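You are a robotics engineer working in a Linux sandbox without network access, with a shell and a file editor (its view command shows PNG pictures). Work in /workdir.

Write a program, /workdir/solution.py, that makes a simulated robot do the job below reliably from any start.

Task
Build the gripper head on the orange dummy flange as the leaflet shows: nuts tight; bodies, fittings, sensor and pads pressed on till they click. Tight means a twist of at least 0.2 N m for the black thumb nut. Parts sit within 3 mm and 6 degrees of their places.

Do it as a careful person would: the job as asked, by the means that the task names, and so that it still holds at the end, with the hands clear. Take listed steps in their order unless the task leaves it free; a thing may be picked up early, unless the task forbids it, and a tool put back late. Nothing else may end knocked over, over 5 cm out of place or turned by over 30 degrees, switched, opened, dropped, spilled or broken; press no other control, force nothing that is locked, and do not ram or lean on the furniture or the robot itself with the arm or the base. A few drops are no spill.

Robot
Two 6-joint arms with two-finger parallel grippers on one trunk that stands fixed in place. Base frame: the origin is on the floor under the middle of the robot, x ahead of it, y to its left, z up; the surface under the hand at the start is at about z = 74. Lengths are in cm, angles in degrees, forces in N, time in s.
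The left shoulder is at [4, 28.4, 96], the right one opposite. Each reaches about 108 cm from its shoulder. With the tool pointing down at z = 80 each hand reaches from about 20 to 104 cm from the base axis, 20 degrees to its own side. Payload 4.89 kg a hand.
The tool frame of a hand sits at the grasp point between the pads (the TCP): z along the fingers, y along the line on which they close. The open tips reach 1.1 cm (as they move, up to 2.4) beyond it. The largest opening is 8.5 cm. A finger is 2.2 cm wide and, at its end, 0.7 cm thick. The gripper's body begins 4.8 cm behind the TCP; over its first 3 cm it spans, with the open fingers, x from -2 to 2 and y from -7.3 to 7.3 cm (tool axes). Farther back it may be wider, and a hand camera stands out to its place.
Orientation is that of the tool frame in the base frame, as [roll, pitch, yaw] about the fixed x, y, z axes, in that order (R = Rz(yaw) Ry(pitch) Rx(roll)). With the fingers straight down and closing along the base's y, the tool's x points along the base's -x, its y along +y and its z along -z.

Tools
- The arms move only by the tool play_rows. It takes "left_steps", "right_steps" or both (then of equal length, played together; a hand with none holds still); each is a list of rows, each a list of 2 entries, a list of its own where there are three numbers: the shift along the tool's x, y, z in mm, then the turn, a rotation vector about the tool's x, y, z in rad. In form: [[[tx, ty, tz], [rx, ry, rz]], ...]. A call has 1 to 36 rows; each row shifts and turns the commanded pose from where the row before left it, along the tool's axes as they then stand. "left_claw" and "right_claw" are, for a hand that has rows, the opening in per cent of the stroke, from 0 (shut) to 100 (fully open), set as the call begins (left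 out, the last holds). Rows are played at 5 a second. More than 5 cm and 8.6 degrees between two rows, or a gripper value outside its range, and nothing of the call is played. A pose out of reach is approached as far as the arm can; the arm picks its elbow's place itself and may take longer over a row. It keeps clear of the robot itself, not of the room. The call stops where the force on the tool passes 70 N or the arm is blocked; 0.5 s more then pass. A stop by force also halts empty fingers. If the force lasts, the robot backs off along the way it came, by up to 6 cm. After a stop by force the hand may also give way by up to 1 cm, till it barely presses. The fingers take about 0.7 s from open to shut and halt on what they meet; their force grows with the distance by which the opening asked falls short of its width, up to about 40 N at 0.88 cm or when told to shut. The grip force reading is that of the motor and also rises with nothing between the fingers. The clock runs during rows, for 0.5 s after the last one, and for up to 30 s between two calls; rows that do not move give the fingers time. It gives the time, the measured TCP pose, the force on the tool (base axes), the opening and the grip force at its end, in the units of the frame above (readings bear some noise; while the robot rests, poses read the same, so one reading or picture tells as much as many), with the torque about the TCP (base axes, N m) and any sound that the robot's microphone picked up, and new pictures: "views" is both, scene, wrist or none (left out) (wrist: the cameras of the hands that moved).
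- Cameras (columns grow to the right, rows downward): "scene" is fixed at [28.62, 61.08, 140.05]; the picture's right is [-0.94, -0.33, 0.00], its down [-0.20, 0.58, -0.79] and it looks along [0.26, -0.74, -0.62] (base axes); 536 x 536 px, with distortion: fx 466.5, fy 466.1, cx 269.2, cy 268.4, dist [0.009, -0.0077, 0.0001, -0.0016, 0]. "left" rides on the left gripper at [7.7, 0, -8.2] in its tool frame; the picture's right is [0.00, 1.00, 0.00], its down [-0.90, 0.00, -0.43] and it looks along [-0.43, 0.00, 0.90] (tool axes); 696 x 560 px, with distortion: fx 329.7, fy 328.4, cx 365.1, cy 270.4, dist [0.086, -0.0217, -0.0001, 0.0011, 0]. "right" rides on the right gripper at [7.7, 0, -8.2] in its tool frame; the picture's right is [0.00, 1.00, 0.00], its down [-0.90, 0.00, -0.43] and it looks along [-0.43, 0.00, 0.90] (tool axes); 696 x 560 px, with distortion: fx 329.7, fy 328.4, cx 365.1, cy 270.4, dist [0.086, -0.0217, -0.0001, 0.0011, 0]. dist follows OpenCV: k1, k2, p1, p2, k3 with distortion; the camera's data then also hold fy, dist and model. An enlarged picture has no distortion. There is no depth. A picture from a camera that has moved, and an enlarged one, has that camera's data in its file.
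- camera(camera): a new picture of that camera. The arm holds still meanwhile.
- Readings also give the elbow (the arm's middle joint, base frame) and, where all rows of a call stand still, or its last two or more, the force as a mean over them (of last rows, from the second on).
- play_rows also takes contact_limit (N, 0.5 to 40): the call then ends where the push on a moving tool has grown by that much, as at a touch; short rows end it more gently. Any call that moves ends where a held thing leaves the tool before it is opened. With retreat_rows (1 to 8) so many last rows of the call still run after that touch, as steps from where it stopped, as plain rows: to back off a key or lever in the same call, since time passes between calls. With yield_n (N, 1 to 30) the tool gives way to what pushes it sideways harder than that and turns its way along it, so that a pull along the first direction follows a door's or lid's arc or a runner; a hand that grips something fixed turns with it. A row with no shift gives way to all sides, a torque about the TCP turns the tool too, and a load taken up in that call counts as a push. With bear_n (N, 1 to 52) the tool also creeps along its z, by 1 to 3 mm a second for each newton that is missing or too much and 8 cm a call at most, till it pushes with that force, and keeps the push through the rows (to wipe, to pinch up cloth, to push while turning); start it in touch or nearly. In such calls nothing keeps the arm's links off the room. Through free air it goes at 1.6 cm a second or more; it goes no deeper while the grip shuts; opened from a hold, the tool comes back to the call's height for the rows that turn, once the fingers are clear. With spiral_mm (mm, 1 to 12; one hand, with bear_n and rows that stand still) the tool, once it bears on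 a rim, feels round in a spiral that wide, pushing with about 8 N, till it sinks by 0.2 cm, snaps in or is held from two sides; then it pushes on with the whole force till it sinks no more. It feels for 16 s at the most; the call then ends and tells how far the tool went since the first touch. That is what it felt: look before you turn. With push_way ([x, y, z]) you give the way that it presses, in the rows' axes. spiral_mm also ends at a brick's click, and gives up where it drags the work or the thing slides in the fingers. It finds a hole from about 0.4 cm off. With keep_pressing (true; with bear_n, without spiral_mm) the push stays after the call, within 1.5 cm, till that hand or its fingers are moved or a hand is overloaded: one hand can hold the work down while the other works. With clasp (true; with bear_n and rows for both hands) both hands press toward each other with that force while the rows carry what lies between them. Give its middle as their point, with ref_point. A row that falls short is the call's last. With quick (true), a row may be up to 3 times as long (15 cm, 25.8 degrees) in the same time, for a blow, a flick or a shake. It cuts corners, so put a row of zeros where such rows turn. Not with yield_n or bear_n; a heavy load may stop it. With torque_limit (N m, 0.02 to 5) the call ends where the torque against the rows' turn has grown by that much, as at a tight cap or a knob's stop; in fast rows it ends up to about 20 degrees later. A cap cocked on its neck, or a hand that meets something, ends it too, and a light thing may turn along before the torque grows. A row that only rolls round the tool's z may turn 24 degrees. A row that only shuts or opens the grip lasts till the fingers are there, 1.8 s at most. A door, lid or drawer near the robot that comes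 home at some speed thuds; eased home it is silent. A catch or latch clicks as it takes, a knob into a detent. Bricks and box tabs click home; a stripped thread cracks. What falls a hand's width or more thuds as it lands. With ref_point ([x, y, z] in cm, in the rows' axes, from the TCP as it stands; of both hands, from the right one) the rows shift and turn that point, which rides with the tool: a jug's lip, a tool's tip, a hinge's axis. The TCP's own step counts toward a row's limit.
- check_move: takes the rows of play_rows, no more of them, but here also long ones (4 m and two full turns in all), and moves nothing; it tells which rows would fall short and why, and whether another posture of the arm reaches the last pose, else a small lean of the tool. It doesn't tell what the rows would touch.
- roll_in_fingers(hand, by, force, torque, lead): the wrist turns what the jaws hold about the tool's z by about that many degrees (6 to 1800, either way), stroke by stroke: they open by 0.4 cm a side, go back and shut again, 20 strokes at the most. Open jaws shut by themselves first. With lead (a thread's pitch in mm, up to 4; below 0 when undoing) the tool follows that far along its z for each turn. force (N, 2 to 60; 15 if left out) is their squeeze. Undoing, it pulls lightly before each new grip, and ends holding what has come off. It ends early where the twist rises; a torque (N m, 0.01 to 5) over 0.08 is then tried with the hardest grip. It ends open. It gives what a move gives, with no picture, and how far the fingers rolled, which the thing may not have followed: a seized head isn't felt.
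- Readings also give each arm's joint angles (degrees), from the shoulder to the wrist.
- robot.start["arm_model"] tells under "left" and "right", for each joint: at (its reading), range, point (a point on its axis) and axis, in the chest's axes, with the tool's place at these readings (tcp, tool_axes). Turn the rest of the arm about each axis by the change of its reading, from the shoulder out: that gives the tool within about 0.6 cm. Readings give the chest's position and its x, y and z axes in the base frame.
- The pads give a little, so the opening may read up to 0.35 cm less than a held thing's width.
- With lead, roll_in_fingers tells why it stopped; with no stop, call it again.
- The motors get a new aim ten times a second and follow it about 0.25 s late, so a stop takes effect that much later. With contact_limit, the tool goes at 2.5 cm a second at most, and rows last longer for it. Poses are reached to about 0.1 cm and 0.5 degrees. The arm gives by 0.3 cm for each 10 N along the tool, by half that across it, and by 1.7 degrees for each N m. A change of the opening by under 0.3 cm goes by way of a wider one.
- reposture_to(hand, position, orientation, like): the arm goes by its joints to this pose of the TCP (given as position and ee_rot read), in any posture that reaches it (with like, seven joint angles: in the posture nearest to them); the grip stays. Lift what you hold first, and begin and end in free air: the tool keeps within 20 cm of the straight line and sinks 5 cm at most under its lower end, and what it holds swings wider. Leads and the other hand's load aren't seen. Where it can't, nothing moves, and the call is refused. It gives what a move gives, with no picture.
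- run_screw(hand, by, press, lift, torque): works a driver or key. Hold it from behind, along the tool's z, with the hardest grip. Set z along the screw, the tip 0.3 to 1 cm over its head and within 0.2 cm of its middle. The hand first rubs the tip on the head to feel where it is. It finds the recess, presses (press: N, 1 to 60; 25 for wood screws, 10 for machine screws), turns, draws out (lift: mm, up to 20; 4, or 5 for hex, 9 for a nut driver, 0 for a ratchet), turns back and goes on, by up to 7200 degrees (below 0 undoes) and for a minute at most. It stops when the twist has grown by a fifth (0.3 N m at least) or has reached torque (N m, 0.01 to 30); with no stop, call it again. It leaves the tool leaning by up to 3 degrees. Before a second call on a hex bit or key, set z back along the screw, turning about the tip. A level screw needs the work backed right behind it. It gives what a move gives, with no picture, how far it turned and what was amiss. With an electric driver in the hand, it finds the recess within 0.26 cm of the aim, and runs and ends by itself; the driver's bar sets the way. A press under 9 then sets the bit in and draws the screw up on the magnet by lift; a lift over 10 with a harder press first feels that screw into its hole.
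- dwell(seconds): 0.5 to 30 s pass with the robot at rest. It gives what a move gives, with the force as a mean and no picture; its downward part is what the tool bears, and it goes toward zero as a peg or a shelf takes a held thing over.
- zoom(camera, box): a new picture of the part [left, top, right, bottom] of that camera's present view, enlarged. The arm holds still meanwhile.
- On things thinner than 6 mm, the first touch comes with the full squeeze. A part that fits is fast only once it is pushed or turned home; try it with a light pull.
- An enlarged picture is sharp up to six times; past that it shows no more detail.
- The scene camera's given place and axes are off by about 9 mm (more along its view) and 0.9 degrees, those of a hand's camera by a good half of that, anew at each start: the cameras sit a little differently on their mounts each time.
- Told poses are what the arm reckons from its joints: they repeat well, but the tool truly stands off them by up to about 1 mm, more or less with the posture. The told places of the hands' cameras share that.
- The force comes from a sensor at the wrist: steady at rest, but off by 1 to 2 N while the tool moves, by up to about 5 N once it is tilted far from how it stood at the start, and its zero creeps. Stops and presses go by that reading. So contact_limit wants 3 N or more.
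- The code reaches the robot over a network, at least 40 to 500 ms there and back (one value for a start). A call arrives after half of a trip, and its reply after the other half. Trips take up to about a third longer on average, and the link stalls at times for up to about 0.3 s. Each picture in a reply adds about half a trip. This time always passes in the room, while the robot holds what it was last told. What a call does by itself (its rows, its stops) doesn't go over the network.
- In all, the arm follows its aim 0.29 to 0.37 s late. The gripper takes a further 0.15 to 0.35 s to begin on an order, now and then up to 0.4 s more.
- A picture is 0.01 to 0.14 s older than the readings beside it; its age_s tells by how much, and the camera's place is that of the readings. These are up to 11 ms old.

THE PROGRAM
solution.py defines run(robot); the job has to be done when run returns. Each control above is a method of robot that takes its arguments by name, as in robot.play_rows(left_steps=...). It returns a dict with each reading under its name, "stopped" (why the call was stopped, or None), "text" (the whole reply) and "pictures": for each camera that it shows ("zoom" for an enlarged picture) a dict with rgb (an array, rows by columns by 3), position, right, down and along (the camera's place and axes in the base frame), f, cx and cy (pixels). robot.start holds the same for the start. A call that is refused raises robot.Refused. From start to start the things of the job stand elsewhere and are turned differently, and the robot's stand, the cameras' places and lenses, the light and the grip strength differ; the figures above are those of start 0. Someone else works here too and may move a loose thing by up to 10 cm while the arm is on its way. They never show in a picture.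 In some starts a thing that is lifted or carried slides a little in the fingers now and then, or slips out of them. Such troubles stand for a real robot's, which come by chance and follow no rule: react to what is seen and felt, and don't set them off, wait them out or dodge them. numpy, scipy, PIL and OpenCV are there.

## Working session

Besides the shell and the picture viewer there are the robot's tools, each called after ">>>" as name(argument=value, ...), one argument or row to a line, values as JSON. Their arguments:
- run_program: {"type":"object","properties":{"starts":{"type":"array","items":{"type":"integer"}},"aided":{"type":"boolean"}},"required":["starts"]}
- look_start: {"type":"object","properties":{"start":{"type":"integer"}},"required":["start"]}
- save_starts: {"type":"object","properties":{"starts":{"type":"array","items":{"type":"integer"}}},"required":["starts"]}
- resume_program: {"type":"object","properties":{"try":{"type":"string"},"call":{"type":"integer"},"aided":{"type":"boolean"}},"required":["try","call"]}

Start 0 reads:
time_s: 0.0
left_position: [62.13, 20.02, 111.39]
left_ee_rot: [-180.0, 0.0, -180.0]
left_wrist_force: [0.0, 0.0, 0.0]
left_ft_torque: [0.0, 0.0, 0.0]
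left_finger_gap: 8.51
left_grip_force: 0.0
left_joint angles: [8.5, 13.0, 0.0, 79.6, 92.7, 90.0, 8.5]
left_elbow: [15.39, 39.89, 137.41]
right_position: [65.54, -42.54, 108.02]
right_ee_rot: [180.0, 0.0, 180.0]
right_wrist_force: [0.0, 0.0, 0.0]
right_ft_torque: [0.0, 0.0, 0.0]
right_finger_gap: 8.51
right_grip_force: 0.0
right_joint angles: [-13.5, 12.5, 0.0, 85.3, 97.8, 90.0, -13.5]
right_elbow: [15.13, -43.51, 137.5]
chest position: [0.01, 0.01, 95.98]
chest axes: [[1.0, 0.0, 0.0], [0.0, 1.0, 0.0], [0.0, 0.0, 1.0]]
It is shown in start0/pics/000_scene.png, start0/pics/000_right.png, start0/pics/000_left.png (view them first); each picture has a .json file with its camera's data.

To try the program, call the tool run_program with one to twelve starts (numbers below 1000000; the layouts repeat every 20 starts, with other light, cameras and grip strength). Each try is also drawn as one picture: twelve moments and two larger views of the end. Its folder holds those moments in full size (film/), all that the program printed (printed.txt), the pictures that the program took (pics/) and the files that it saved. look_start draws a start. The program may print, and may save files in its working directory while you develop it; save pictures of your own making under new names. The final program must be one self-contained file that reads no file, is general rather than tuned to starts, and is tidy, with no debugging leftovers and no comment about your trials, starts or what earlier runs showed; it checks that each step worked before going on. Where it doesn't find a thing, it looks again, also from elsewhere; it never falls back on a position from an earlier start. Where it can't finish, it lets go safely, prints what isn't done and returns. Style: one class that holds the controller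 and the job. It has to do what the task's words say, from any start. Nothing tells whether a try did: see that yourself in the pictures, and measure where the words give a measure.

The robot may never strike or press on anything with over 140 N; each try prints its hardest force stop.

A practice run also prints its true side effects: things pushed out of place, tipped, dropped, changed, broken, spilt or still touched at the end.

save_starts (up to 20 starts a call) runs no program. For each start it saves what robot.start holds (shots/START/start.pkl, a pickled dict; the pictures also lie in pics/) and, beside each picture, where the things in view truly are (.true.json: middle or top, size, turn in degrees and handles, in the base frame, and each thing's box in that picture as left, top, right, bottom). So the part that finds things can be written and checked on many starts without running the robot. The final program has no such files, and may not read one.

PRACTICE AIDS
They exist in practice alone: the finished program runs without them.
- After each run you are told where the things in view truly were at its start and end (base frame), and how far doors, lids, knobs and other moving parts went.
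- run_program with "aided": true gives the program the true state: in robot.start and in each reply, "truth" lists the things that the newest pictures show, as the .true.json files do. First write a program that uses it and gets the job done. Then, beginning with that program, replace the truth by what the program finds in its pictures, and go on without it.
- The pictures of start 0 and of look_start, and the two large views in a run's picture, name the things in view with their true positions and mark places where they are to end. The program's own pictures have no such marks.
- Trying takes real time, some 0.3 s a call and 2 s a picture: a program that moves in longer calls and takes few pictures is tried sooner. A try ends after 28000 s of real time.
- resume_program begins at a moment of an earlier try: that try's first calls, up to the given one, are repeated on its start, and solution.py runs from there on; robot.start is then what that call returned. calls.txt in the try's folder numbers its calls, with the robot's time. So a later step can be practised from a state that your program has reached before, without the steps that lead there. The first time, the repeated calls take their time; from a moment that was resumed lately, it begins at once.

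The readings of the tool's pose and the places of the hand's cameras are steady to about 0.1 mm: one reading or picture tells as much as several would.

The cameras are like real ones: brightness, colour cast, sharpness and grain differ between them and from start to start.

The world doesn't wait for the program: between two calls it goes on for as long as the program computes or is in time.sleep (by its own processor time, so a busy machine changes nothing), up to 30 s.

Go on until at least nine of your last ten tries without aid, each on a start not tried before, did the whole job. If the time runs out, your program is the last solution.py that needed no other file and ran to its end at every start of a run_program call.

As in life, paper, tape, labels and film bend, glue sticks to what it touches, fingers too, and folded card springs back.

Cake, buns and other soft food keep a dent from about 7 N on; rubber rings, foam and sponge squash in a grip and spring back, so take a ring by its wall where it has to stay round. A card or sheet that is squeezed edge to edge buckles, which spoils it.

```bash
cd /workdir; ls -laR . | head -50; cat start0/pics/*.json; nproc; free -g; python3 -c "import cv2, scipy, numpy; print(cv2.__version__, scipy.__version__, numpy.__version__)"; pip list 2>/dev/null
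```

```text
.:
total 16
drwxr-xr-x  4 agent agent 4096 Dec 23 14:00 .
drwxr-xr-x 22 root  root  4096 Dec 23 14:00 ..
drwxr-xr-x  2 agent agent 4096 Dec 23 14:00 pics
drwxr-xr-x  3 agent agent 4096 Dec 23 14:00 start0

./pics:
total 8
drwxr-xr-x 2 agent agent 4096 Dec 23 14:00 .
drwxr-xr-x 4 agent agent 4096 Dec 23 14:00 ..

./start0:
total 12
drwxr-xr-x 3 agent agent 4096 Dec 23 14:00 .
drwxr-xr-x 4 agent agent 4096 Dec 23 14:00 ..
drwxr-xr-x 2 agent agent 4096 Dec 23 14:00 pics

./start0/pics:
total 1492
drwxr-xr-x 2 agent agent   4096 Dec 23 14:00 .
drwxr-xr-x 3 agent agent   4096 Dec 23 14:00 ..
-rw-r--r-- 1 agent agent    268 Jan  1  1970 000_left.json
-rw-r--r-- 1 agent agent 563868 Jan  1  1970 000_left.png
-rw-r--r-- 1 agent agent    273 Jan  1  1970 000_right.json
-rw-r--r-- 1 agent agent 512472 Jan  1  1970 000_right.png
-rw-r--r-- 1 agent agent    275 Jan  1  1970 000_scene.json
-rw-r--r-- 1 agent agent 424648 Jan  1  1970 000_scene.png
{"position": [54.39, 20.0, 119.46], "right": [-0.0, 1.0, -0.0011], "down": [0.9021, 0.0005, 0.4315], "along": [0.4315, -0.001, -0.9021], "f": 329.7, "cx": 365.1, "cy": 270.4, "fy": 328.4, "dist": [0.086, -0.0217, -0.0001, 0.0011, 0], "model": "radial", "age_s": 0.042}{"position": [57.81, -42.52, 116.13], "right": [-0.0002, 1.0, -0.0016], "down": [0.9023, 0.0009, 0.4312], "along": [0.4312, -0.0014, -0.9023], "f": 329.7, "cx": 365.1, "cy": 270.4, "fy": 328.4, "dist": [0.086, -0.0217, -0.0001, 0.0011, 0], "model": "radial", "age_s": 0.04}{"position": [28.62, 61.08, 140.05], "right": [-0.9444, -0.3288, 0.0], "down": [-0.2023, 0.5809, -0.7884], "along": [0.2593, -0.7446, -0.6152], "f": 466.5, "cx": 269.2, "cy": 268.4, "fy": 466.1, "dist": [0.009, -0.0077, 0.0001, -0.0016, 0], "model": "radial", "age_s": 0.026}2
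               total        used        free      shared  buff/cache   available
Mem:               3           0           3           0           0           3
Swap:              0           0           0
4.12.0 1.16.1 2.3.5
```

View /workdir/start0/pics/000_scene.png

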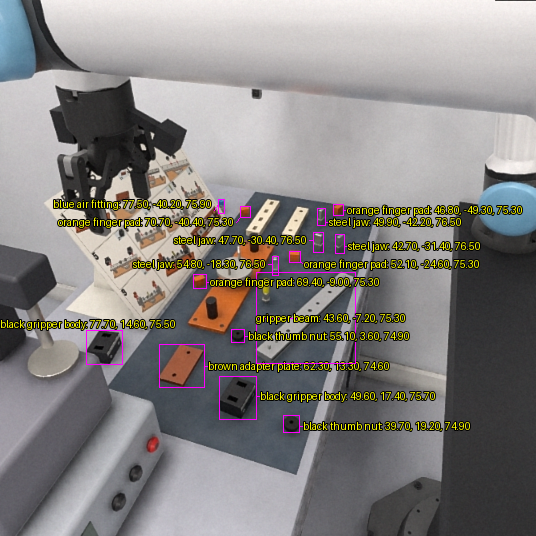

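View /workdir/start0/pics/000_right.png

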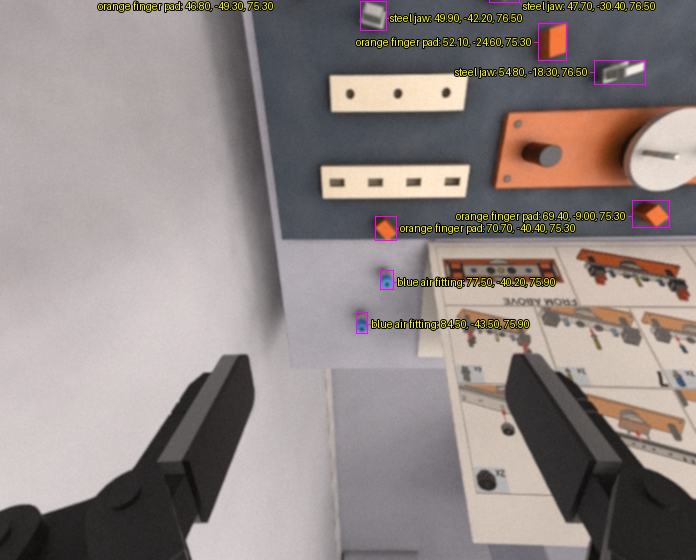

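View /workdir/start0/pics/000_left.png

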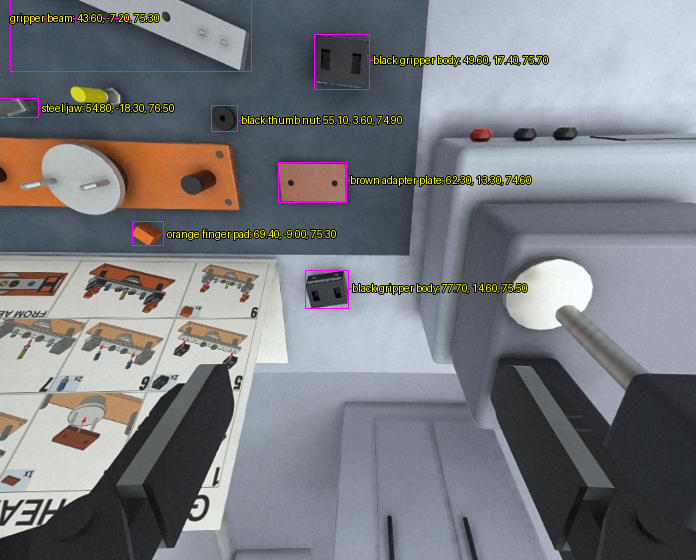

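>>> save_starts(
  starts=[0,1,2,3,4,5,6,7,8,9,10,11,12,13,14,15,16,17,18,19],
)

```text
shots/0: start.pkl, pics/000_scene.true.json, pics/000_right.true.json, pics/000_left.true.json
shots/1: start.pkl, pics/000_scene.true.json, pics/000_right.true.json, pics/000_left.true.json
shots/2: start.pkl, pics/000_scene.true.json, pics/000_right.true.json, pics/000_left.true.json
shots/3: start.pkl, pics/000_scene.true.json, pics/000_right.true.json, pics/000_left.true.json
shots/4: start.pkl, pics/000_scene.true.json, pics/000_right.true.json, pics/000_left.true.json
shots/5: start.pkl, pics/000_scene.true.json, pics/000_right.true.json, pics/000_left.true.json
shots/6: start.pkl, pics/000_scene.true.json, pics/000_right.true.json, pics/000_left.true.json
shots/7: start.pkl, pics/000_scene.true.json, pics/000_right.true.json, pics/000_left.true.json
shots/8: start.pkl, pics/000_scene.true.json, pics/000_right.true.json, pics/000_left.true.json
shots/9: start.pkl, pics/000_scene.true.json, pics/000_right.true.json, pics/000_left.true.json
shots/10: start.pkl, pics/000_scene.true.json, pics/000_right.true.json, pics/000_left.true.json
shots/11: start.pkl, pics/000_scene.true.json, pics/000_right.true.json, pics/000_left.true.json
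shots/12: start.pkl, pics/000_scene.true.json, pics/000_right.true.json, pics/000_left.true.json
shots/13: start.pkl, pics/000_scene.true.json, pics/000_right.true.json, pics/000_left.true.json
shots/14: start.pkl, pics/000_scene.true.json, pics/000_right.true.json, pics/000_left.true.json
shots/15: start.pkl, pics/000_scene.true.json, pics/000_right.true.json, pics/000_left.true.json
shots/16: start.pkl, pics/000_scene.true.json, pics/000_right.true.json, pics/000_left.true.json
shots/17: start.pkl, pics/000_scene.true.json, pics/000_right.true.json, pics/000_left.true.json
shots/18: start.pkl, pics/000_scene.true.json, pics/000_right.true.json, pics/000_left.true.json
shots/19: start.pkl, pics/000_scene.true.json, pics/000_right.true.json, pics/000_left.true.json
```

```bash
cd /workdir; ls -R shots/0; cat shots/0/pics/000_scene.true.json; echo; python3 -c "
import pickle
d=pickle.load(open('shots/0/start.pkl','rb'))
for k,v in d.items():
    if k=='pictures':
        for c,p in v.items(): print(c,{a:(b if a!='rgb' else b.shape) for a,b in p.items()})
    else: print(k,repr(v))
"; pip list 2>/dev/null; python3 --version; which gcc g++ cc; python3 -c "import torch"; python3 -c "import sklearn"; python3 -c "import matplotlib; print('mpl')"; python3 -c "import numba"
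```

```text
shots/0:
pics
start.pkl

shots/0/pics:
000_left.json
000_left.png
000_left.true.json
000_right.json
000_right.png
000_right.true.json
000_scene.json
000_scene.png
000_scene.true.json
{"time_s": 0.0, "things": [{"name": "brown adapter plate", "centre": [62.3, 13.3, 74.6], "size": [8.4, 4.8, 0.8], "yaw": -90.0, "tilt": 0, "foot_top_z": [74.2, 75.0], "box": [159, 344, 204, 387]}, {"name": "gripper beam", "centre": [43.6, -7.2, 75.3], "size": [30.0, 3.6, 2.3], "yaw": 70.0, "tilt": 0, "foot_top_z": [74.2, 76.5], "box": [256, 272, 355, 363]}, {"name": "steel jaw", "centre": [49.9, -42.2, 76.5], "size": [2.2, 1.3, 4.6], "yaw": -103.0, "tilt": 0, "foot_top_z": [74.2, 78.8], "box": [317, 208, 325, 225]}, {"name": "steel jaw", "centre": [42.7, -31.4, 76.5], "size": [2.2, 1.3, 4.6], "yaw": -115.0, "tilt": 0, "foot_top_z": [74.2, 78.8], "box": [335, 234, 344, 253]}, {"name": "steel jaw", "centre": [54.8, -18.3, 76.5], "size": [2.2, 1.3, 4.6], "yaw": -74.0, "tilt": 0, "foot_top_z": [74.2, 78.8], "box": [272, 256, 278, 275]}, {"name": "steel jaw", "centre": [47.7, -30.4, 76.5], "size": [2.2, 1.3, 4.6], "yaw": 169.0, "tilt": 0, "foot_top_z": [74.2, 78.8], "box": [313, 232, 323, 252]}, {"name": "black thumb nut", "centre": [39.7, 19.2, 74.9], "size": [2.6, 2.6, 1.5], "yaw": 64.0, "tilt": 0, "foot_top_z": [74.2, 75.7], "box": [283, 415, 299, 432]}, {"name": "black gripper body", "centre": [49.6, 17.4, 75.7], "size": [4.0, 5.4, 3.0], "yaw": -6.0, "tilt": 0, "foot_top_z": [74.2, 77.2], "box": [219, 376, 256, 419]}, {"name": "blue air fitting", "centre": [84.5, -43.5, 75.9], "size": [1.7, 1.6, 3.8], "yaw": -142.0, "tilt": 0, "foot_top_z": [74.0, 77.8]}, {"name": "orange finger pad", "centre": [69.4, -9.0, 75.3], "size": [2.3, 1.5, 2.2], "yaw": 48.0, "tilt": 0, "foot_top_z": [74.2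, 76.4], "box": [193, 274, 206, 288]}, {"name": "orange finger pad", "centre": [52.1, -24.6, 75.3], "size": [2.3, 1.5, 2.2], "yaw": 15.0, "tilt": 0, "foot_top_z": [74.2, 76.4], "box": [289, 251, 300, 262]}, {"name": "black thumb nut", "centre": [55.1, 3.6, 74.9], "size": [2.6, 2.6, 1.5], "yaw": 54.0, "tilt": 0, "foot_top_z": [74.2, 75.7], "box": [231, 329, 244, 342]}, {"name": "black gripper body", "centre": [77.7, 14.6, 75.5], "size": [4.0, 5.4, 3.0], "yaw": -171.0, "tilt": 0, "foot_top_z": [74.0, 77.0], "box": [86, 330, 122, 364]}, {"name": "blue air fitting", "centre": [77.5, -40.2, 75.9], "size": [1.7, 1.6, 3.8], "yaw": 85.0, "tilt": 0, "foot_top_z": [74.0, 77.8], "box": [218, 199, 224, 213]}, {"name": "orange finger pad", "centre": [46.8, -49.3, 75.3], "size": [2.3, 1.5, 2.2], "yaw": 66.0, "tilt": 0, "foot_top_z": [74.2, 76.4], "box": [333, 204, 343, 215]}, {"name": "orange finger pad", "centre": [70.7, -40.4, 75.3], "size": [2.3, 1.5, 2.2], "yaw": 41.0, "tilt": 0, "foot_top_z": [74.2, 76.4], "box": [240, 206, 250, 217]}]}
stopped None
text 'time_s: 0.0\nleft_position: [62.13, 20.02, 111.39]\nleft_ee_rot: [-180.0, 0.0, -180.0]\nleft_wrist_force: [0.0, 0.0, 0.0]\nleft_ft_torque: [0.0, 0.0, 0.0]\nleft_finger_gap: 8.51\nleft_grip_force: 0.0\nleft_joint angles: [8.5, 13.0, 0.0, 79.6, 92.7, 90.0, 8.5]\nleft_elbow: [15.39, 39.89, 137.41]\nright_position: [65.54, -42.54, 108.02]\nright_ee_rot: [180.0, 0.0, 180.0]\nright_wrist_force: [0.0, 0.0, 0.0]\nright_ft_torque: [0.0, 0.0, 0.0]\nright_finger_gap: 8.51\nright_grip_force: 0.0\nright_joint angles: [-13.5, 12.5, 0.0, 85.3, 97.8, 90.0, -13.5]\nright_elbow: [15.13, -43.51, 137.5]\nchest position: [0.01, 0.01, 95.98]\nchest axes: [[1.0, 0.0, 0.0], [0.0, 1.0, 0.0], [0.0, 0.0, 1.0]]'
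time_s 0.0
left_position [62.13, 20.02, 111.39]
left_ee_rot [-180.0, 0.0, -180.0]
left_wrist_force [0.0, 0.0, 0.0]
left_ft_torque [0.0, 0.0, 0.0]
left_finger_gap 8.51
left_grip_force 0.0
left_joint angles [8.5, 13.0, 0.0, 79.6, 92.7, 90.0, 8.5]
left_elbow [15.39, 39.89, 137.41]
right_position [65.54, -42.54, 108.02]
right_ee_rot [180.0, 0.0, 180.0]
right_wrist_force [0.0, 0.0, 0.0]
right_ft_torque [0.0, 0.0, 0.0]
right_finger_gap 8.51
right_grip_force 0.0
right_joint angles [-13.5, 12.5, 0.0, 85.3, 97.8, 90.0, -13.5]
right_elbow [15.13, -43.51, 137.5]
chest position [0.01, 0.01, 95.98]
chest axes [[1.0, 0.0, 0.0], [0.0, 1.0, 0.0], [0.0, 0.0, 1.0]]
scene {'position': array([ 28.62,  61.08, 140.05]), 'right': array([-0.9444, -0.3288,  0.    ]), 'down': array([-0.2023,  0.5809, -0.7884]), 'along': array([ 0.2593, -0.7446, -0.6152]), 'f': 466.5, 'cx': 269.2, 'cy': 268.4, 'fy': 466.1, 'dist': array([ 0.009 , -0.0077,  0.0001, -0.0016,  0.    ]), 'model': 'radial', 'age_s': 0.026, 'rgb': (536, 536, 3)}
right {'position': array([ 57.81, -42.52, 116.13]), 'right': array([-2.0e-04,  1.0e+00, -1.6e-03]), 'down': array([9.023e-01, 9.000e-04, 4.312e-01]), 'along': array([ 0.4312, -0.0014, -0.9023]), 'f': 329.7, 'cx': 365.1, 'cy': 270.4, 'fy': 328.4, 'dist': array([ 0.086 , -0.0217, -0.0001,  0.0011,  0.    ]), 'model': 'radial', 'age_s': 0.04, 'rgb': (560, 696, 3)}
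left {'position': array([ 54.39,  20.  , 119.46]), 'right': array([-0.    ,  1.    , -0.0011]), 'down': array([9.021e-01, 5.000e-04, 4.315e-01]), 'along': array([ 0.4315, -0.001 , -0.9021]), 'f': 329.7, 'cx': 365.1, 'cy': 270.4, 'fy': 328.4, 'dist': array([ 0.086 , -0.0217, -0.0001,  0.0011,  0.    ]), 'model': 'radial', 'age_s': 0.042, 'rgb': (560, 696, 3)}
arm_model {'left': {'at': [8.54, 13.05, 0.0, 79.6, 92.66, 90.01, 8.54], 'range': [[-170.0, 170.0], [-95.0, 112.0], [0.0, 0.0], [2.0, 164.0], [-66.0, 273.0], [-170.0, 170.0], [-175.0, 175.0]], 'point': [[6.0, 42.0, 0.0], [3.95, 28.35, 0.0], [3.95, 28.35, 0.0], [15.38, 39.88, 41.4], [54.11, 34.06, 39.59], [52.22, 21.51, 39.59], [62.11, 20.02, 29.59]], 'axis': [[0.0, 0.0, -1.0], [0.1486, 0.9889, 0.0], [0.0, 0.0, 0.0], [0.1486, 0.9889, 0.0], [-0.1486, -0.9889, 0.0], [0.9889, -0.1486, 0.0002], [-0.0003, -0.0001, 1.0]], 'slides': [False, False, False, False, False, False, False], 'tcp': [62.12, 20.02, 15.39], 'tool_axes': [[-1.0, 0.0001, -0.0003], [0.0001, 1.0, 0.0001], [0.0003, 0.0001, -1.0]]}, 'right': {'at': [-13.52, 12.46, 0.0, 85.28, 97.76, 90.0, -13.52], 'range': [[-170.0, 170.0], [-95.0, 112.0], [0.0, 0.0], [2.0, 164.0], [-66.0, 273.0], [-170.0, 170.0], [-175.0, 175.0]], 'point': [[6.0, -42.0, 0.0], [9.23, -28.58, 0.0], [9.23, -28.58, 0.0], [15.08, -43.46, 41.5], [52.85, -52.55, 36.21], [55.82, -40.2, 36.21], [65.54, -42.54, 26.22]], 'axis': [[0.0, 0.0, 1.0], [0.2338, 0.9723, 0.0], [0.0, 0.0, 0.0], [0.2338, 0.9723, 0.0], [-0.2338, -0.9723, 0.0], [-0.9723, 0.2338, -0.0002], [0.0002, -0.0001, -1.0]], 'slides': [False, False, False, False, False, False, False], 'tcp': [65.54, -42.54, 12.01], 'tool_axes': [[-1.0, 0.0001, -0.0002], [0.0001, 1.0, -0.0001], [0.0002, -0.0001, -1.0]]}}
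Python 3.13.15which: no gcc in (/usr/local/sbin:/usr/local/bin:/usr/sbin:/usr/bin:/sbin:/bin)
which: no g++ in (/usr/local/sbin:/usr/local/bin:/usr/sbin:/usr/bin:/sbin:/bin)
which: no cc in (/usr/local/sbin:/usr/local/bin:/usr/sbin:/usr/bin:/sbin:/bin)
Traceback (most recent call last):
  File "<string>", line 1, in <module>
    import torch
ModuleNotFoundError: No module named 'torch'
Traceback (most recent call last):
  File "<string>", line 1, in <module>
    import sklearn
ModuleNotFoundError: No module named 'sklearn'
Traceback (most recent call last):
  File "<string>", line 1, in <module>
    import matplotlib; print('mpl')
    ^^^^^^^^^^^^^^^^^
ModuleNotFoundError: No module named 'matplotlib'
Traceback (most recent call last):
  File "<string>", line 1, in <module>
    import numba
ModuleNotFoundError: No module named 'numba'
```

>>> look_start(
  start=1,
)

```text
time_s: 0.0
left_position: [53.44, 16.93, 109.52]
left_ee_rot: [179.9, 0.0, 180.0]
left_wrist_force: [0.0, 0.0, 0.0]
left_ft_torque: [0.0, 0.0, 0.0]
left_finger_gap: 8.53
left_grip_force: 0.0
left_joint angles: [13.4, 4.1, 0.0, 92.8, 96.9, 90.1, 13.4]
left_elbow: [8.78, 40.59, 138.39]
right_position: [59.79, -33.07, 104.25]
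right_ee_rot: [-180.0, 0.0, -180.0]
right_wrist_force: [0.0, 0.0, 0.0]
right_ft_torque: [0.0, 0.0, 0.0]
right_finger_gap: 8.53
right_grip_force: 0.0
right_joint angles: [-4.8, 6.7, 0.0, 97.7, 104.4, 90.0, -4.8]
right_elbow: [10.99, -41.68, 138.21]
chest position: [-0.01, -0.01, 96.0]
chest axes: [[1.0, -0.0002, 0.0], [0.0002, 1.0, 0.0], [0.0, 0.0, 1.0]]
pictures: runs/002_start1/pics/000_scene.png, runs/002_start1/pics/000_right.png, runs/002_start1/pics/000_left.png
```

```bash
cd /workdir; mkdir -p v; cat > mont.py <<'E'
import sys,cv2,numpy as np
def mont(ims,cols,scale=1.0):
    h=max(i.shape[0] for i in ims); w=max(i.shape[1] for i in ims)
    rows=(len(ims)+cols-1)//cols
    M=np.zeros((rows*h,cols*w,3),np.uint8)
    for k,i in enumerate(ims):
        if i.ndim==2: i=cv2.cvtColor(i,cv2.COLOR_GRAY2BGR)
        M[(k//cols)*h:(k//cols)*h+i.shape[0],(k%cols)*w:(k%cols)*w+i.shape[1]]=i
    if scale!=1: M=cv2.resize(M,None,fx=scale,fy=scale,interpolation=cv2.INTER_AREA if scale<1 else cv2.INTER_CUBIC)
    return M
if __name__=='__main__':
    out,cols,scale=sys.argv[1],int(sys.argv[2]),float(sys.argv[3])
    cv2.imwrite(out,mont([cv2.imread(f) for f in sys.argv[4:]],cols,scale))
E
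python3 mont.py v/a.png 3 1 shots/{1,2,3,4,5,6}/pics/000_scene.png
python3 mont.py v/b.png 3 0.9 shots/{1,2,3}/pics/000_left.png shots/{1,2,3}/pics/000_right.png
python3 - <<'E'
import json,collections
for s in range(20):
    T={}
    for c in ('scene','left','right'):
        for t in json.load(open(f'/workdir/shots/{s}/pics/000_{c}.true.json'))['things']:
            T[(t['name'],tuple(t['centre']))]=t
    C=collections.Counter((t['name'],tuple(t['size']),t['tilt']) for t in T.values())
    print(s,sorted(C.items()))
E
```

```text
0 [(('black gripper body', (4.0, 5.4, 3.0), 0), 2), (('black thumb nut', (2.6, 2.6, 1.5), 0), 2), (('blue air fitting', (1.7, 1.6, 3.8), 0), 2), (('brown adapter plate', (8.4, 4.8, 0.8), 0), 1), (('gripper beam', (30.0, 3.6, 2.3), 0), 1), (('orange finger pad', (2.3, 1.5, 2.2), 0), 4), (('steel jaw', (2.2, 1.3, 4.6), 0), 4)]
1 [(('black gripper body', (4.0, 5.4, 3.0), 0), 2), (('black thumb nut', (2.6, 2.6, 1.5), 0), 2), (('blue air fitting', (1.7, 1.6, 3.8), 0), 2), (('brown adapter plate', (8.4, 4.8, 0.8), 0), 1), (('gripper beam', (30.0, 3.6, 2.3), 0), 1), (('orange finger pad', (2.3, 1.5, 2.2), 0), 3), (('orange finger pad', (2.3, 1.5, 2.2), 8), 1), (('steel jaw', (2.2, 1.3, 4.6), 0), 4)]
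2 [(('black gripper body', (4.0, 5.4, 3.0), 0), 1), (('black gripper body', (4.0, 5.4, 3.0), 3), 1), (('black thumb nut', (2.6, 2.6, 1.5), 0), 2), (('blue air fitting', (1.7, 1.6, 3.8), 0), 2), (('brown adapter plate', (8.4, 4.8, 0.8), 0), 1), (('gripper beam', (30.0, 3.6, 2.3), 0), 1), (('orange finger pad', (2.3, 1.5, 2.2), 0), 4), (('steel jaw', (2.2, 1.3, 4.6), 0), 4)]
3 [(('black gripper body', (4.0, 5.4, 3.0), 0), 2), (('black thumb nut', (2.6, 2.6, 1.5), 0), 2), (('blue air fitting', (1.7, 1.6, 3.8), 0), 2), (('brown adapter plate', (8.4, 4.8, 0.8), 0), 1), (('gripper beam', (30.0, 3.6, 2.3), 0), 1), (('orange finger pad', (2.3, 1.5, 2.2), 0), 4), (('steel jaw', (2.2, 1.3, 4.6), 0), 4)]
4 [(('black gripper body', (4.0, 5.4, 3.0), 0), 2), (('black thumb nut', (2.6, 2.6, 1.5), 0), 2), (('blue air fitting', (1.7, 1.6, 3.8), 0), 2), (('brown adapter plate', (8.4, 4.8, 0.8), 0), 1), (('gripper beam', (30.0, 3.6, 2.3), 0), 1), (('orange finger pad', (2.3, 1.5, 2.2), 0), 4), (('steel jaw', (2.2, 1.3, 4.6), 0), 4)]
5 [(('black gripper body', (4.0, 5.4, 3.0), 0), 2), (('black thumb nut', (2.6, 2.6, 1.5), 0), 2), (('blue air fitting', (1.7, 1.6, 3.8), 0), 2), (('brown adapter plate', (8.4, 4.8, 0.8), 0), 1), (('gripper beam', (30.0, 3.6, 2.3), 0), 1), (('orange finger pad', (2.3, 1.5, 2.2), 0), 4), (('steel jaw', (2.2, 1.3, 4.6), 0), 4)]
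6 [(('black gripper body', (4.0, 5.4, 3.0), 0), 2), (('black thumb nut', (2.6, 2.6, 1.5), 0), 2), (('blue air fitting', (1.7, 1.6, 3.8), 0), 2), (('brown adapter plate', (8.4, 4.8, 0.8), 0), 1), (('gripper beam', (30.0, 3.6, 2.3), 0), 1), (('orange finger pad', (2.3, 1.5, 2.2), 0), 4), (('steel jaw', (2.2, 1.3, 4.6), 0), 4)]
7 [(('black gripper body', (4.0, 5.4, 3.0), 0), 2), (('black thumb nut', (2.6, 2.6, 1.5), 0), 2), (('blue air fitting', (1.7, 1.6, 3.8), 0), 2), (('brown adapter plate', (8.4, 4.8, 0.8), 0), 1), (('gripper beam', (30.0, 3.6, 2.3), 0), 1), (('orange finger pad', (2.3, 1.5, 2.2), 0), 4), (('steel jaw', (2.2, 1.3, 4.6), 0), 4)]
8 [(('black gripper body', (4.0, 5.4, 3.0), 0), 2), (('black thumb nut', (2.6, 2.6, 1.5), 0), 1), (('black thumb nut', (2.6, 2.6, 1.5), 8), 1), (('blue air fitting', (1.7, 1.6, 3.8), 0), 2), (('brown adapter plate', (8.4, 4.8, 0.8), 0), 1), (('gripper beam', (30.0, 3.6, 2.3), 0), 1), (('orange finger pad', (2.3, 1.5, 2.2), 0), 4), (('steel jaw', (2.2, 1.3, 4.6), 0), 4)]
9 [(('black gripper body', (4.0, 5.4, 3.0), 0), 2), (('black thumb nut', (2.6, 2.6, 1.5), 0), 2), (('blue air fitting', (1.7, 1.6, 3.8), 0), 2), (('brown adapter plate', (8.4, 4.8, 0.8), 2), 1), (('gripper beam', (30.0, 3.6, 2.3), 0), 1), (('orange finger pad', (2.3, 1.5, 2.2), 0), 4), (('steel jaw', (2.2, 1.3, 4.6), 0), 4)]
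10 [(('black gripper body', (4.0, 5.4, 3.0), 0), 2), (('black thumb nut', (2.6, 2.6, 1.5), 0), 2), (('blue air fitting', (1.7, 1.6, 3.8), 0), 2), (('brown adapter plate', (8.4, 4.8, 0.8), 0), 1), (('gripper beam', (30.0, 3.6, 2.3), 0), 1), (('orange finger pad', (2.3, 1.5, 2.2), 0), 4), (('steel jaw', (2.2, 1.3, 4.6), 0), 4)]
11 [(('black gripper body', (4.0, 5.4, 3.0), 0), 2), (('black thumb nut', (2.6, 2.6, 1.5), 0), 2), (('blue air fitting', (1.7, 1.6, 3.8), 0), 2), (('brown adapter plate', (8.4, 4.8, 0.8), 0), 1), (('gripper beam', (30.0, 3.6, 2.3), 0), 1), (('orange finger pad', (2.3, 1.5, 2.2), 0), 4), (('steel jaw', (2.2, 1.3, 4.6), 0), 4)]
12 [(('black gripper body', (4.0, 5.4, 3.0), 0), 2), (('black thumb nut', (2.6, 2.6, 1.5), 0), 2), (('blue air fitting', (1.7, 1.6, 3.8), 0), 2), (('brown adapter plate', (8.4, 4.8, 0.8), 0), 1), (('gripper beam', (30.0, 3.6, 2.3), 0), 1), (('orange finger pad', (2.3, 1.5, 2.2), 0), 4), (('steel jaw', (2.2, 1.3, 4.6), 0), 4)]
13 [(('black gripper body', (4.0, 5.4, 3.0), 0), 2), (('black thumb nut', (2.6, 2.6, 1.5), 0), 2), (('blue air fitting', (1.7, 1.6, 3.8), 0), 1), (('blue air fitting', (1.7, 1.6, 3.8), 90), 1), (('brown adapter plate', (8.4, 4.8, 0.8), 3), 1), (('gripper beam', (30.0, 3.6, 2.3), 0), 1), (('orange finger pad', (2.3, 1.5, 2.2), 0), 4), (('steel jaw', (2.2, 1.3, 4.6), 0), 4)]
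14 [(('black gripper body', (4.0, 5.4, 3.0), 0), 2), (('black thumb nut', (2.6, 2.6, 1.5), 0), 2), (('blue air fitting', (1.7, 1.6, 3.8), 0), 2), (('brown adapter plate', (8.4, 4.8, 0.8), 0), 1), (('gripper beam', (30.0, 3.6, 2.3), 0), 1), (('orange finger pad', (2.3, 1.5, 2.2), 0), 4), (('steel jaw', (2.2, 1.3, 4.6), 0), 4)]
15 [(('black gripper body', (4.0, 5.4, 3.0), 0), 2), (('black thumb nut', (2.6, 2.6, 1.5), 0), 1), (('black thumb nut', (2.6, 2.6, 1.5), 7), 1), (('blue air fitting', (1.7, 1.6, 3.8), 0), 2), (('brown adapter plate', (8.4, 4.8, 0.8), 0), 1), (('gripper beam', (30.0, 3.6, 2.3), 0), 1), (('orange finger pad', (2.3, 1.5, 2.2), 0), 4), (('steel jaw', (2.2, 1.3, 4.6), 0), 4)]
16 [(('black gripper body', (4.0, 5.4, 3.0), 0), 2), (('black thumb nut', (2.6, 2.6, 1.5), 0), 2), (('blue air fitting', (1.7, 1.6, 3.8), 0), 2), (('brown adapter plate', (8.4, 4.8, 0.8), 0), 1), (('gripper beam', (30.0, 3.6, 2.3), 0), 1), (('orange finger pad', (2.3, 1.5, 2.2), 0), 4), (('steel jaw', (2.2, 1.3, 4.6), 0), 4)]
17 [(('black gripper body', (4.0, 5.4, 3.0), 0), 2), (('black thumb nut', (2.6, 2.6, 1.5), 0), 2), (('blue air fitting', (1.7, 1.6, 3.8), 0), 2), (('brown adapter plate', (8.4, 4.8, 0.8), 0), 1), (('gripper beam', (30.0, 3.6, 2.3), 0), 1), (('orange finger pad', (2.3, 1.5, 2.2), 0), 4), (('steel jaw', (2.2, 1.3, 4.6), 0), 4)]
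18 [(('black gripper body', (4.0, 5.4, 3.0), 0), 1), (('black gripper body', (4.0, 5.4, 3.0), 2), 1), (('black thumb nut', (2.6, 2.6, 1.5), 0), 2), (('blue air fitting', (1.7, 1.6, 3.8), 0), 2), (('brown adapter plate', (8.4, 4.8, 0.8), 0), 1), (('gripper beam', (30.0, 3.6, 2.3), 0), 1), (('orange finger pad', (2.3, 1.5, 2.2), 0), 4), (('steel jaw', (2.2, 1.3, 4.6), 0), 4)]
19 [(('black gripper body', (4.0, 5.4, 3.0), 0), 2), (('black thumb nut', (2.6, 2.6, 1.5), 0), 2), (('blue air fitting', (1.7, 1.6, 3.8), 0), 2), (('brown adapter plate', (8.4, 4.8, 0.8), 0), 1), (('gripper beam', (30.0, 3.6, 2.3), 0), 1), (('orange finger pad', (2.3, 1.5, 2.2), 0), 4), (('steel jaw', (2.2, 1.3, 4.6), 0), 4)]
```

View /workdir/v/a.png

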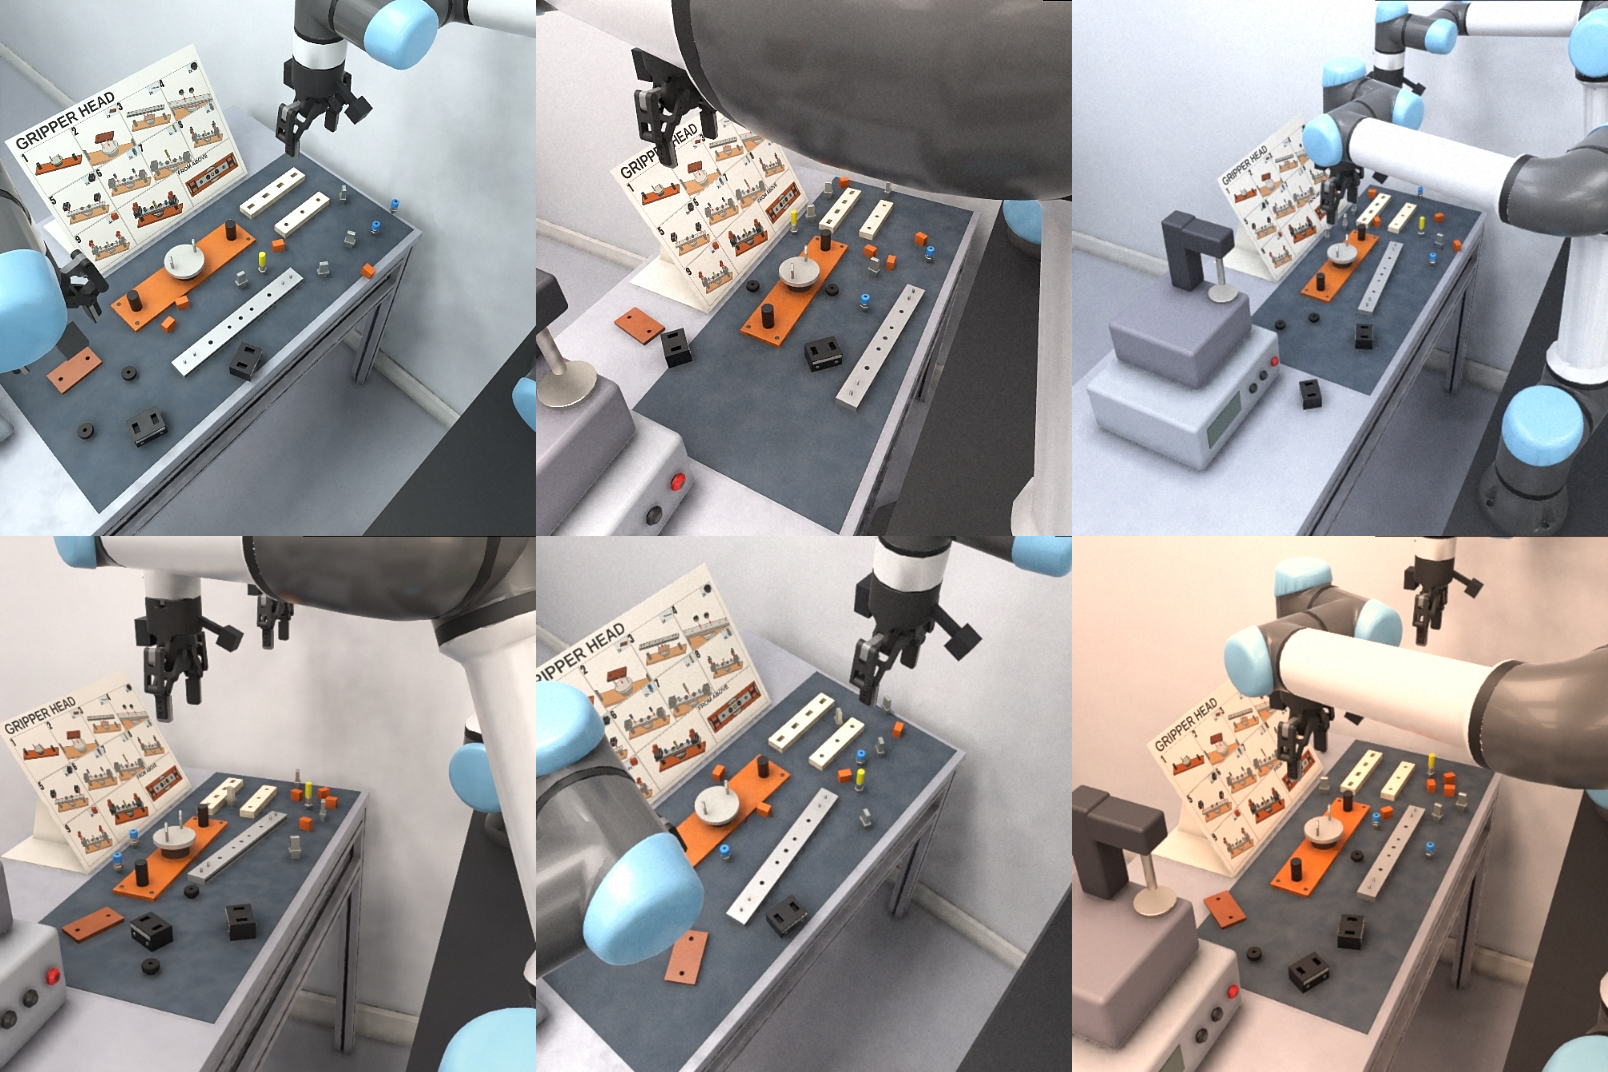

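View /workdir/v/b.png

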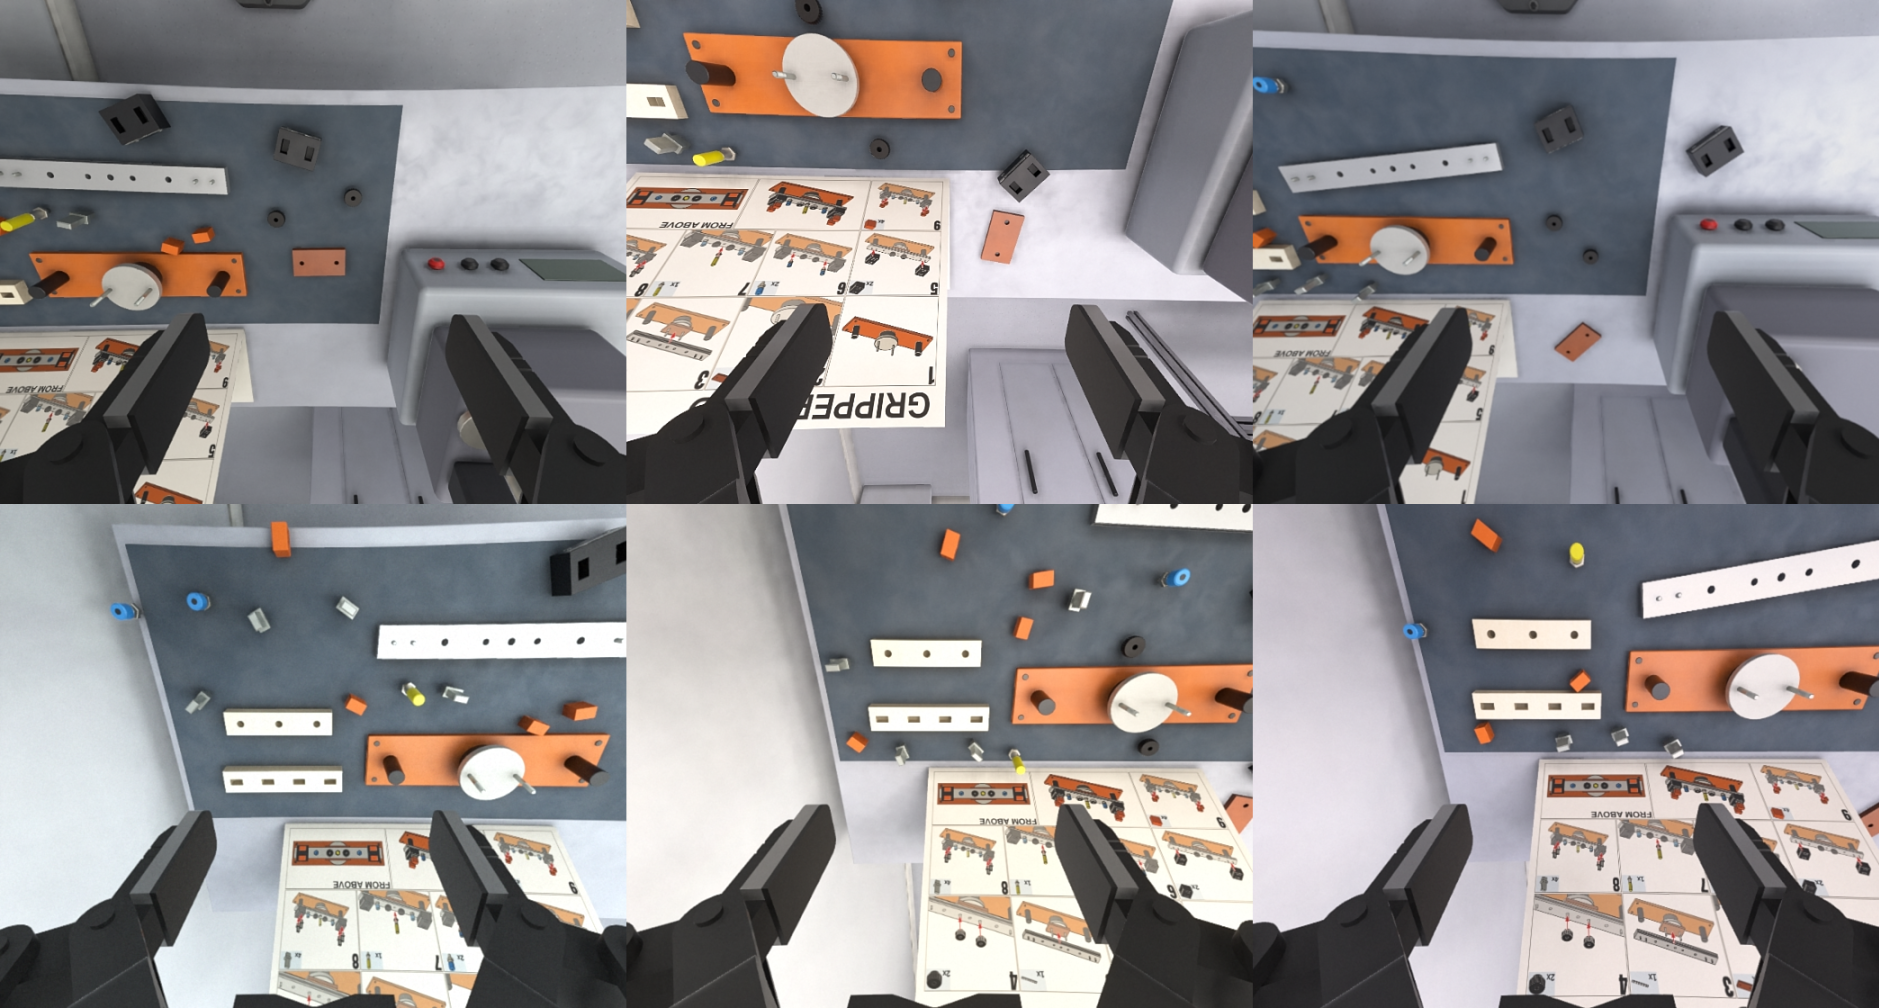

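```bash
cd /workdir; cat > lib0.py <<'E'
import numpy as np, cv2, pickle, time
from scipy.spatial.transform import Rotation as Rot
DOWN=np.diag([-1.,1,-1])
def Rz(a): return Rot.from_euler('z',a,degrees=True).as_matrix()
def Ry(a): return Rot.from_euler('y',a,degrees=True).as_matrix()
def Rx(a): return Rot.from_euler('x',a,degrees=True).as_matrix()
class C:
    def __init__(s,robot):
        s.robot=robot; s.r=robot.start; s.n=0
    def pose(s,h):
        return np.array(s.r[h+'_position'],float),Rot.from_euler('xyz',s.r[h+'_ee_rot'],degrees=True).as_matrix()
    def rows(s,h,p,R,step=4.5,turn=8):
        p0,R0=s.pose(h); p=np.array(p,float)
        rv=Rot.from_matrix(R0.T@R).as_rotvec()
        n=int(max(1,np.ceil(np.linalg.norm(p-p0)/step),np.ceil(np.degrees(np.linalg.norm(rv))/turn)))
        out=[]
        for k in range(n):
            Rk=R0@Rot.from_rotvec(rv*k/n).as_matrix()
            out.append([(Rk.T@(p-p0)*10/n).tolist(),(rv/n).tolist()])
        return out
    def go(s,h,p,R,claw=None,step=4.5,**kw):
        a={h+'_steps':s.rows(h,p,R,step)}
        if claw is not None: a[h+'_claw']=claw
        s.r=s.robot.play_rows(**a,**kw); return s.r
    def play(s,h,rows,claw=None,**kw):
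        a={h+'_steps':rows}
        if claw is not None: a[h+'_claw']=claw
        s.r=s.robot.play_rows(**a,**kw); return s.r
    def save(s,name,pic):
        cv2.imwrite(name+'.png',pic['rgb'][...,::-1]); pickle.dump(pic,open(name+'.pkl','wb'))
    def cam(s,h,name):
        r=s.robot.camera(camera=h); p=r['pictures'][h]; s.save(name,p); return p
    def zoom(s,h,box,name):
        r=s.robot.zoom(camera=h,box=[int(b) for b in box]); p=r['pictures']['zoom']; s.save(name,p); return p
def proj(p,X):
    X=np.atleast_2d(np.array(X,float))-p['position']
    x=X@p['right']/(X@p['along']); y=X@p['down']/(X@p['along'])
    k1,k2,p1,p2,k3=p.get('dist',np.zeros(5)); r=x*x+y*y; g=1+k1*r+k2*r*r+k3*r**3
    return np.c_[p['cx']+p['f']*(x*g+2*p1*x*y+p2*(r+2*x*x)),p['cy']+p.get('fy',p['f'])*(y*g+p1*(r+2*y*y)+2*p2*x*y)]
Z=[[0,0,0],[0,0,0]]
E
cat lib0.py > solution.py; cat >> solution.py <<'E'
def run(robot):
    import os
    print(os.getcwd())
    c=C(robot)
    print(robot.start.get('truth'))
    c.go('left',[50,40,112],DOWN)
    r=c.go('right',[68,-12,103],Ry(-25)@DOWN); print(r['text']); print(r.keys())
    p=c.cam('right','leaf')
    k=0
    for y in (60,200,340):
        for x in (100,270,440):
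            z=c.zoom('right',[x,y,x+190,y+160],f'leaf{k}'); k+=1
    print({a:(b if a!='rgb' else b.shape) for a,b in z.items()})
    r=robot.zoom(camera='scene',box=[0,40,260,300]); print(r['text'], r.keys())
    c.save('sc',r['pictures']['zoom'])
E
```

```text
(no output)
```

>>> run_program(
  starts=[1],
  aided=true,
)

```text
start 1: the program ran to its end; ended at 10 s after 13 calls; force stops 0; side effects: none; picture: runs/003_start1/film.png
truly, at the start (base frame, cm): brown adapter plate middle [69.6, 15.7, 74.6], turned -89.0 degrees; gripper beam middle [56.1, -12.1, 75.3], turned -91.0 degrees; steel jaw middle [53.6, -40.5, 76.5], turned 26.0 degrees; steel jaw middle [62.7, -48.9, 76.5], turned -45.0 degrees; steel jaw middle [52.3, -30.8, 76.5], turned -124.0 degrees; steel jaw middle [61.9, -17.7, 76.5], turned 77.0 degrees; black thumb nut middle [61.9, 9.4, 74.9], turned 151.0 degrees; black gripper body middle [51.8, 13.0, 75.7], turned 164.0 degrees; blue air fitting middle [51.8, -46.6, 76.1], turned 34.0 degrees; orange finger pad middle [64.6, -1.7, 75.3], turned 100.0 degrees; orange finger pad middle [66.6, -6.5, 75.3], turned -110.0 degrees; black thumb nut middle [58.5, 20.6, 74.9], turned -117.0 degrees; black gripper body middle [48.9, -6.7, 75.7], turned -158.0 degrees; blue air fitting middle [52.9, -54.5, 75.9], turned -53.0 degrees; orange finger pad middle [63.4, -29.4, 75.3], turned 63.0 degrees; orange finger pad middle [46.3, -37.7, 75.2], turned 1.0 degrees
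truly, at the end (base frame, cm): brown adapter plate middle [69.6, 15.7, 74.6], turned -89.0 degrees; gripper beam middle [56.1, -12.1, 75.3], turned -91.0 degrees; steel jaw middle [53.6, -40.5, 76.5], turned 26.0 degrees; steel jaw middle [62.7, -48.9, 76.5], turned -45.0 degrees; steel jaw middle [52.3, -30.8, 76.5], turned -124.0 degrees; steel jaw middle [61.9, -17.7, 76.5], turned 77.0 degrees; black thumb nut middle [61.9, 9.4, 74.9], turned 151.0 degrees; black gripper body middle [51.8, 13.0, 75.7], turned 164.0 degrees; blue air fitting middle [51.8, -46.6, 76.1], turned 34.0 degrees; orange finger pad middle [64.6, -1.7, 75.3], turned 100.0 degrees; orange finger pad middle [66.6, -6.5, 75.3], turned -110.0 degrees; black thumb nut middle [58.5, 20.6, 74.9], turned -117.0 degrees; black gripper body middle [48.9, -6.7, 75.7], turned -158.0 degrees; blue air fitting middle [52.9, -54.5, 75.9], turned -53.0 degrees; orange finger pad middle [63.4, -29.4, 75.3], turned 63.0 degrees; orange finger pad middle [46.3, -37.7, 75.2], turned 1.0 degrees
aw': 100.0, 'tilt': 0, 'foot_top_z': [74.2, 76.4]}, {'name': 'orange finger pad', 'centre': [66.6, -6.5, 75.3], 'size': [2.3, 1.5, 2.2], 'yaw': -110.0, 'tilt': 0, 'foot_top_z': [74.2, 76.4]}, {'name': 'black thumb nut', 'centre': [58.5, 20.6, 74.9], 'size': [2.6, 2.6, 1.5], 'yaw': -117.0, 'tilt': 0, 'foot_top_z': [74.2, 75.7]}, {'name': 'black gripper body', 'centre': [48.9, -6.7, 75.7], 'size': [4.0, 5.4, 3.0], 'yaw': -158.0, 'tilt': 0, 'foot_top_z': [74.2, 77.2]}, {'name': 'blue air fitting', 'centre': [52.9, -54.5, 75.9], 'size': [1.7, 1.6, 3.8], 'yaw': -53.0, 'tilt': 0, 'foot_top_z': [74.0, 77.8]}, {'name': 'orange finger pad', 'centre': [63.4, -29.4, 75.3], 'size': [2.3, 1.5, 2.2], 'yaw': 63.0, 'tilt': 0, 'foot_top_z':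 [74.2, 76.4]}, {'name': 'orange finger pad', 'centre': [46.3, -37.7, 75.2], 'size': [2.3, 1.5, 2.2], 'yaw': 1.0, 'tilt': 8, 'foot_top_z': [74.0, 76.5]}]
time_s: 4.2
left_position: [50.01, 39.98, 111.98]
left_ee_rot: [179.9, 0.0, -180.0]
left_wrist_force: [-0.3, 0.0, 0.5]
left_ft_torque: [0.01, -0.03, -0.03]
left_finger_gap: 8.53
left_grip_force: 0.2
left_joint angles: [-15.0, -9.7, 0.0, 102.2, 92.5, 90.1, -15.1]
left_elbow: [-0.81, 39.51, 137.91]
right_position: [67.96, -11.99, 103.0]
right_ee_rot: [-179.9, 24.5, 179.8]
right_wrist_force: [-0.7, 0.0, -0.6]
right_ft_torque: [0.03, -0.11, -0.02]
right_finger_gap: 8.53
right_grip_force: 0.1
right_joint angles: [17.2, 18.2, 0.0, 94.8, 136.5, 97.3, 16.0]
right_elbow: [18.52, -37.4, 136.41]
right joints allow a turn about the tool's z of: [160.0, -190.0]
chest position: [-0.01, -0.01, 96.0]
chest axes: [[1.0, 0.0001, 0.0], [-0.0001, 1.0, 0.0], [0.0, 0.0, 1.0]]
dict_keys(['stopped', 'text', 'time_s', 'left_position', 'left_ee_rot', 'left_wrist_force', 'left_ft_torque', 'left_finger_gap', 'left_grip_force', 'left_joint angles', 'left_elbow', 'right_position', 'right_ee_rot', 'right_wrist_force', 'right_ft_torque', 'right_finger_gap', 'right_grip_force', 'right_joint angles', 'right_elbow', "right joints allow a turn about the tool's z of", 'chest position', 'chest axes', 'truth', 'pictures'])
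{'position': array([ 57.7 , -11.89, 107.18]), 'right': array([ 5.1e-03,  1.0e+00, -5.0e-04]), 'down': array([ 0.6404, -0.0028,  0.768 ]), 'along': array([ 0.768 , -0.0042, -0.6404]), 'f': 1192.1, 'cx': -239.2, 'cy': -241.4, 'age_s': 0.076, 'rgb': (562, 696, 3)}
2.06 times; it has an f, cx and cy of its own dict_keys(['stopped', 'text', '2.06 times; it has an f, cx and cy of its own', 'truth', 'pictures'])
```

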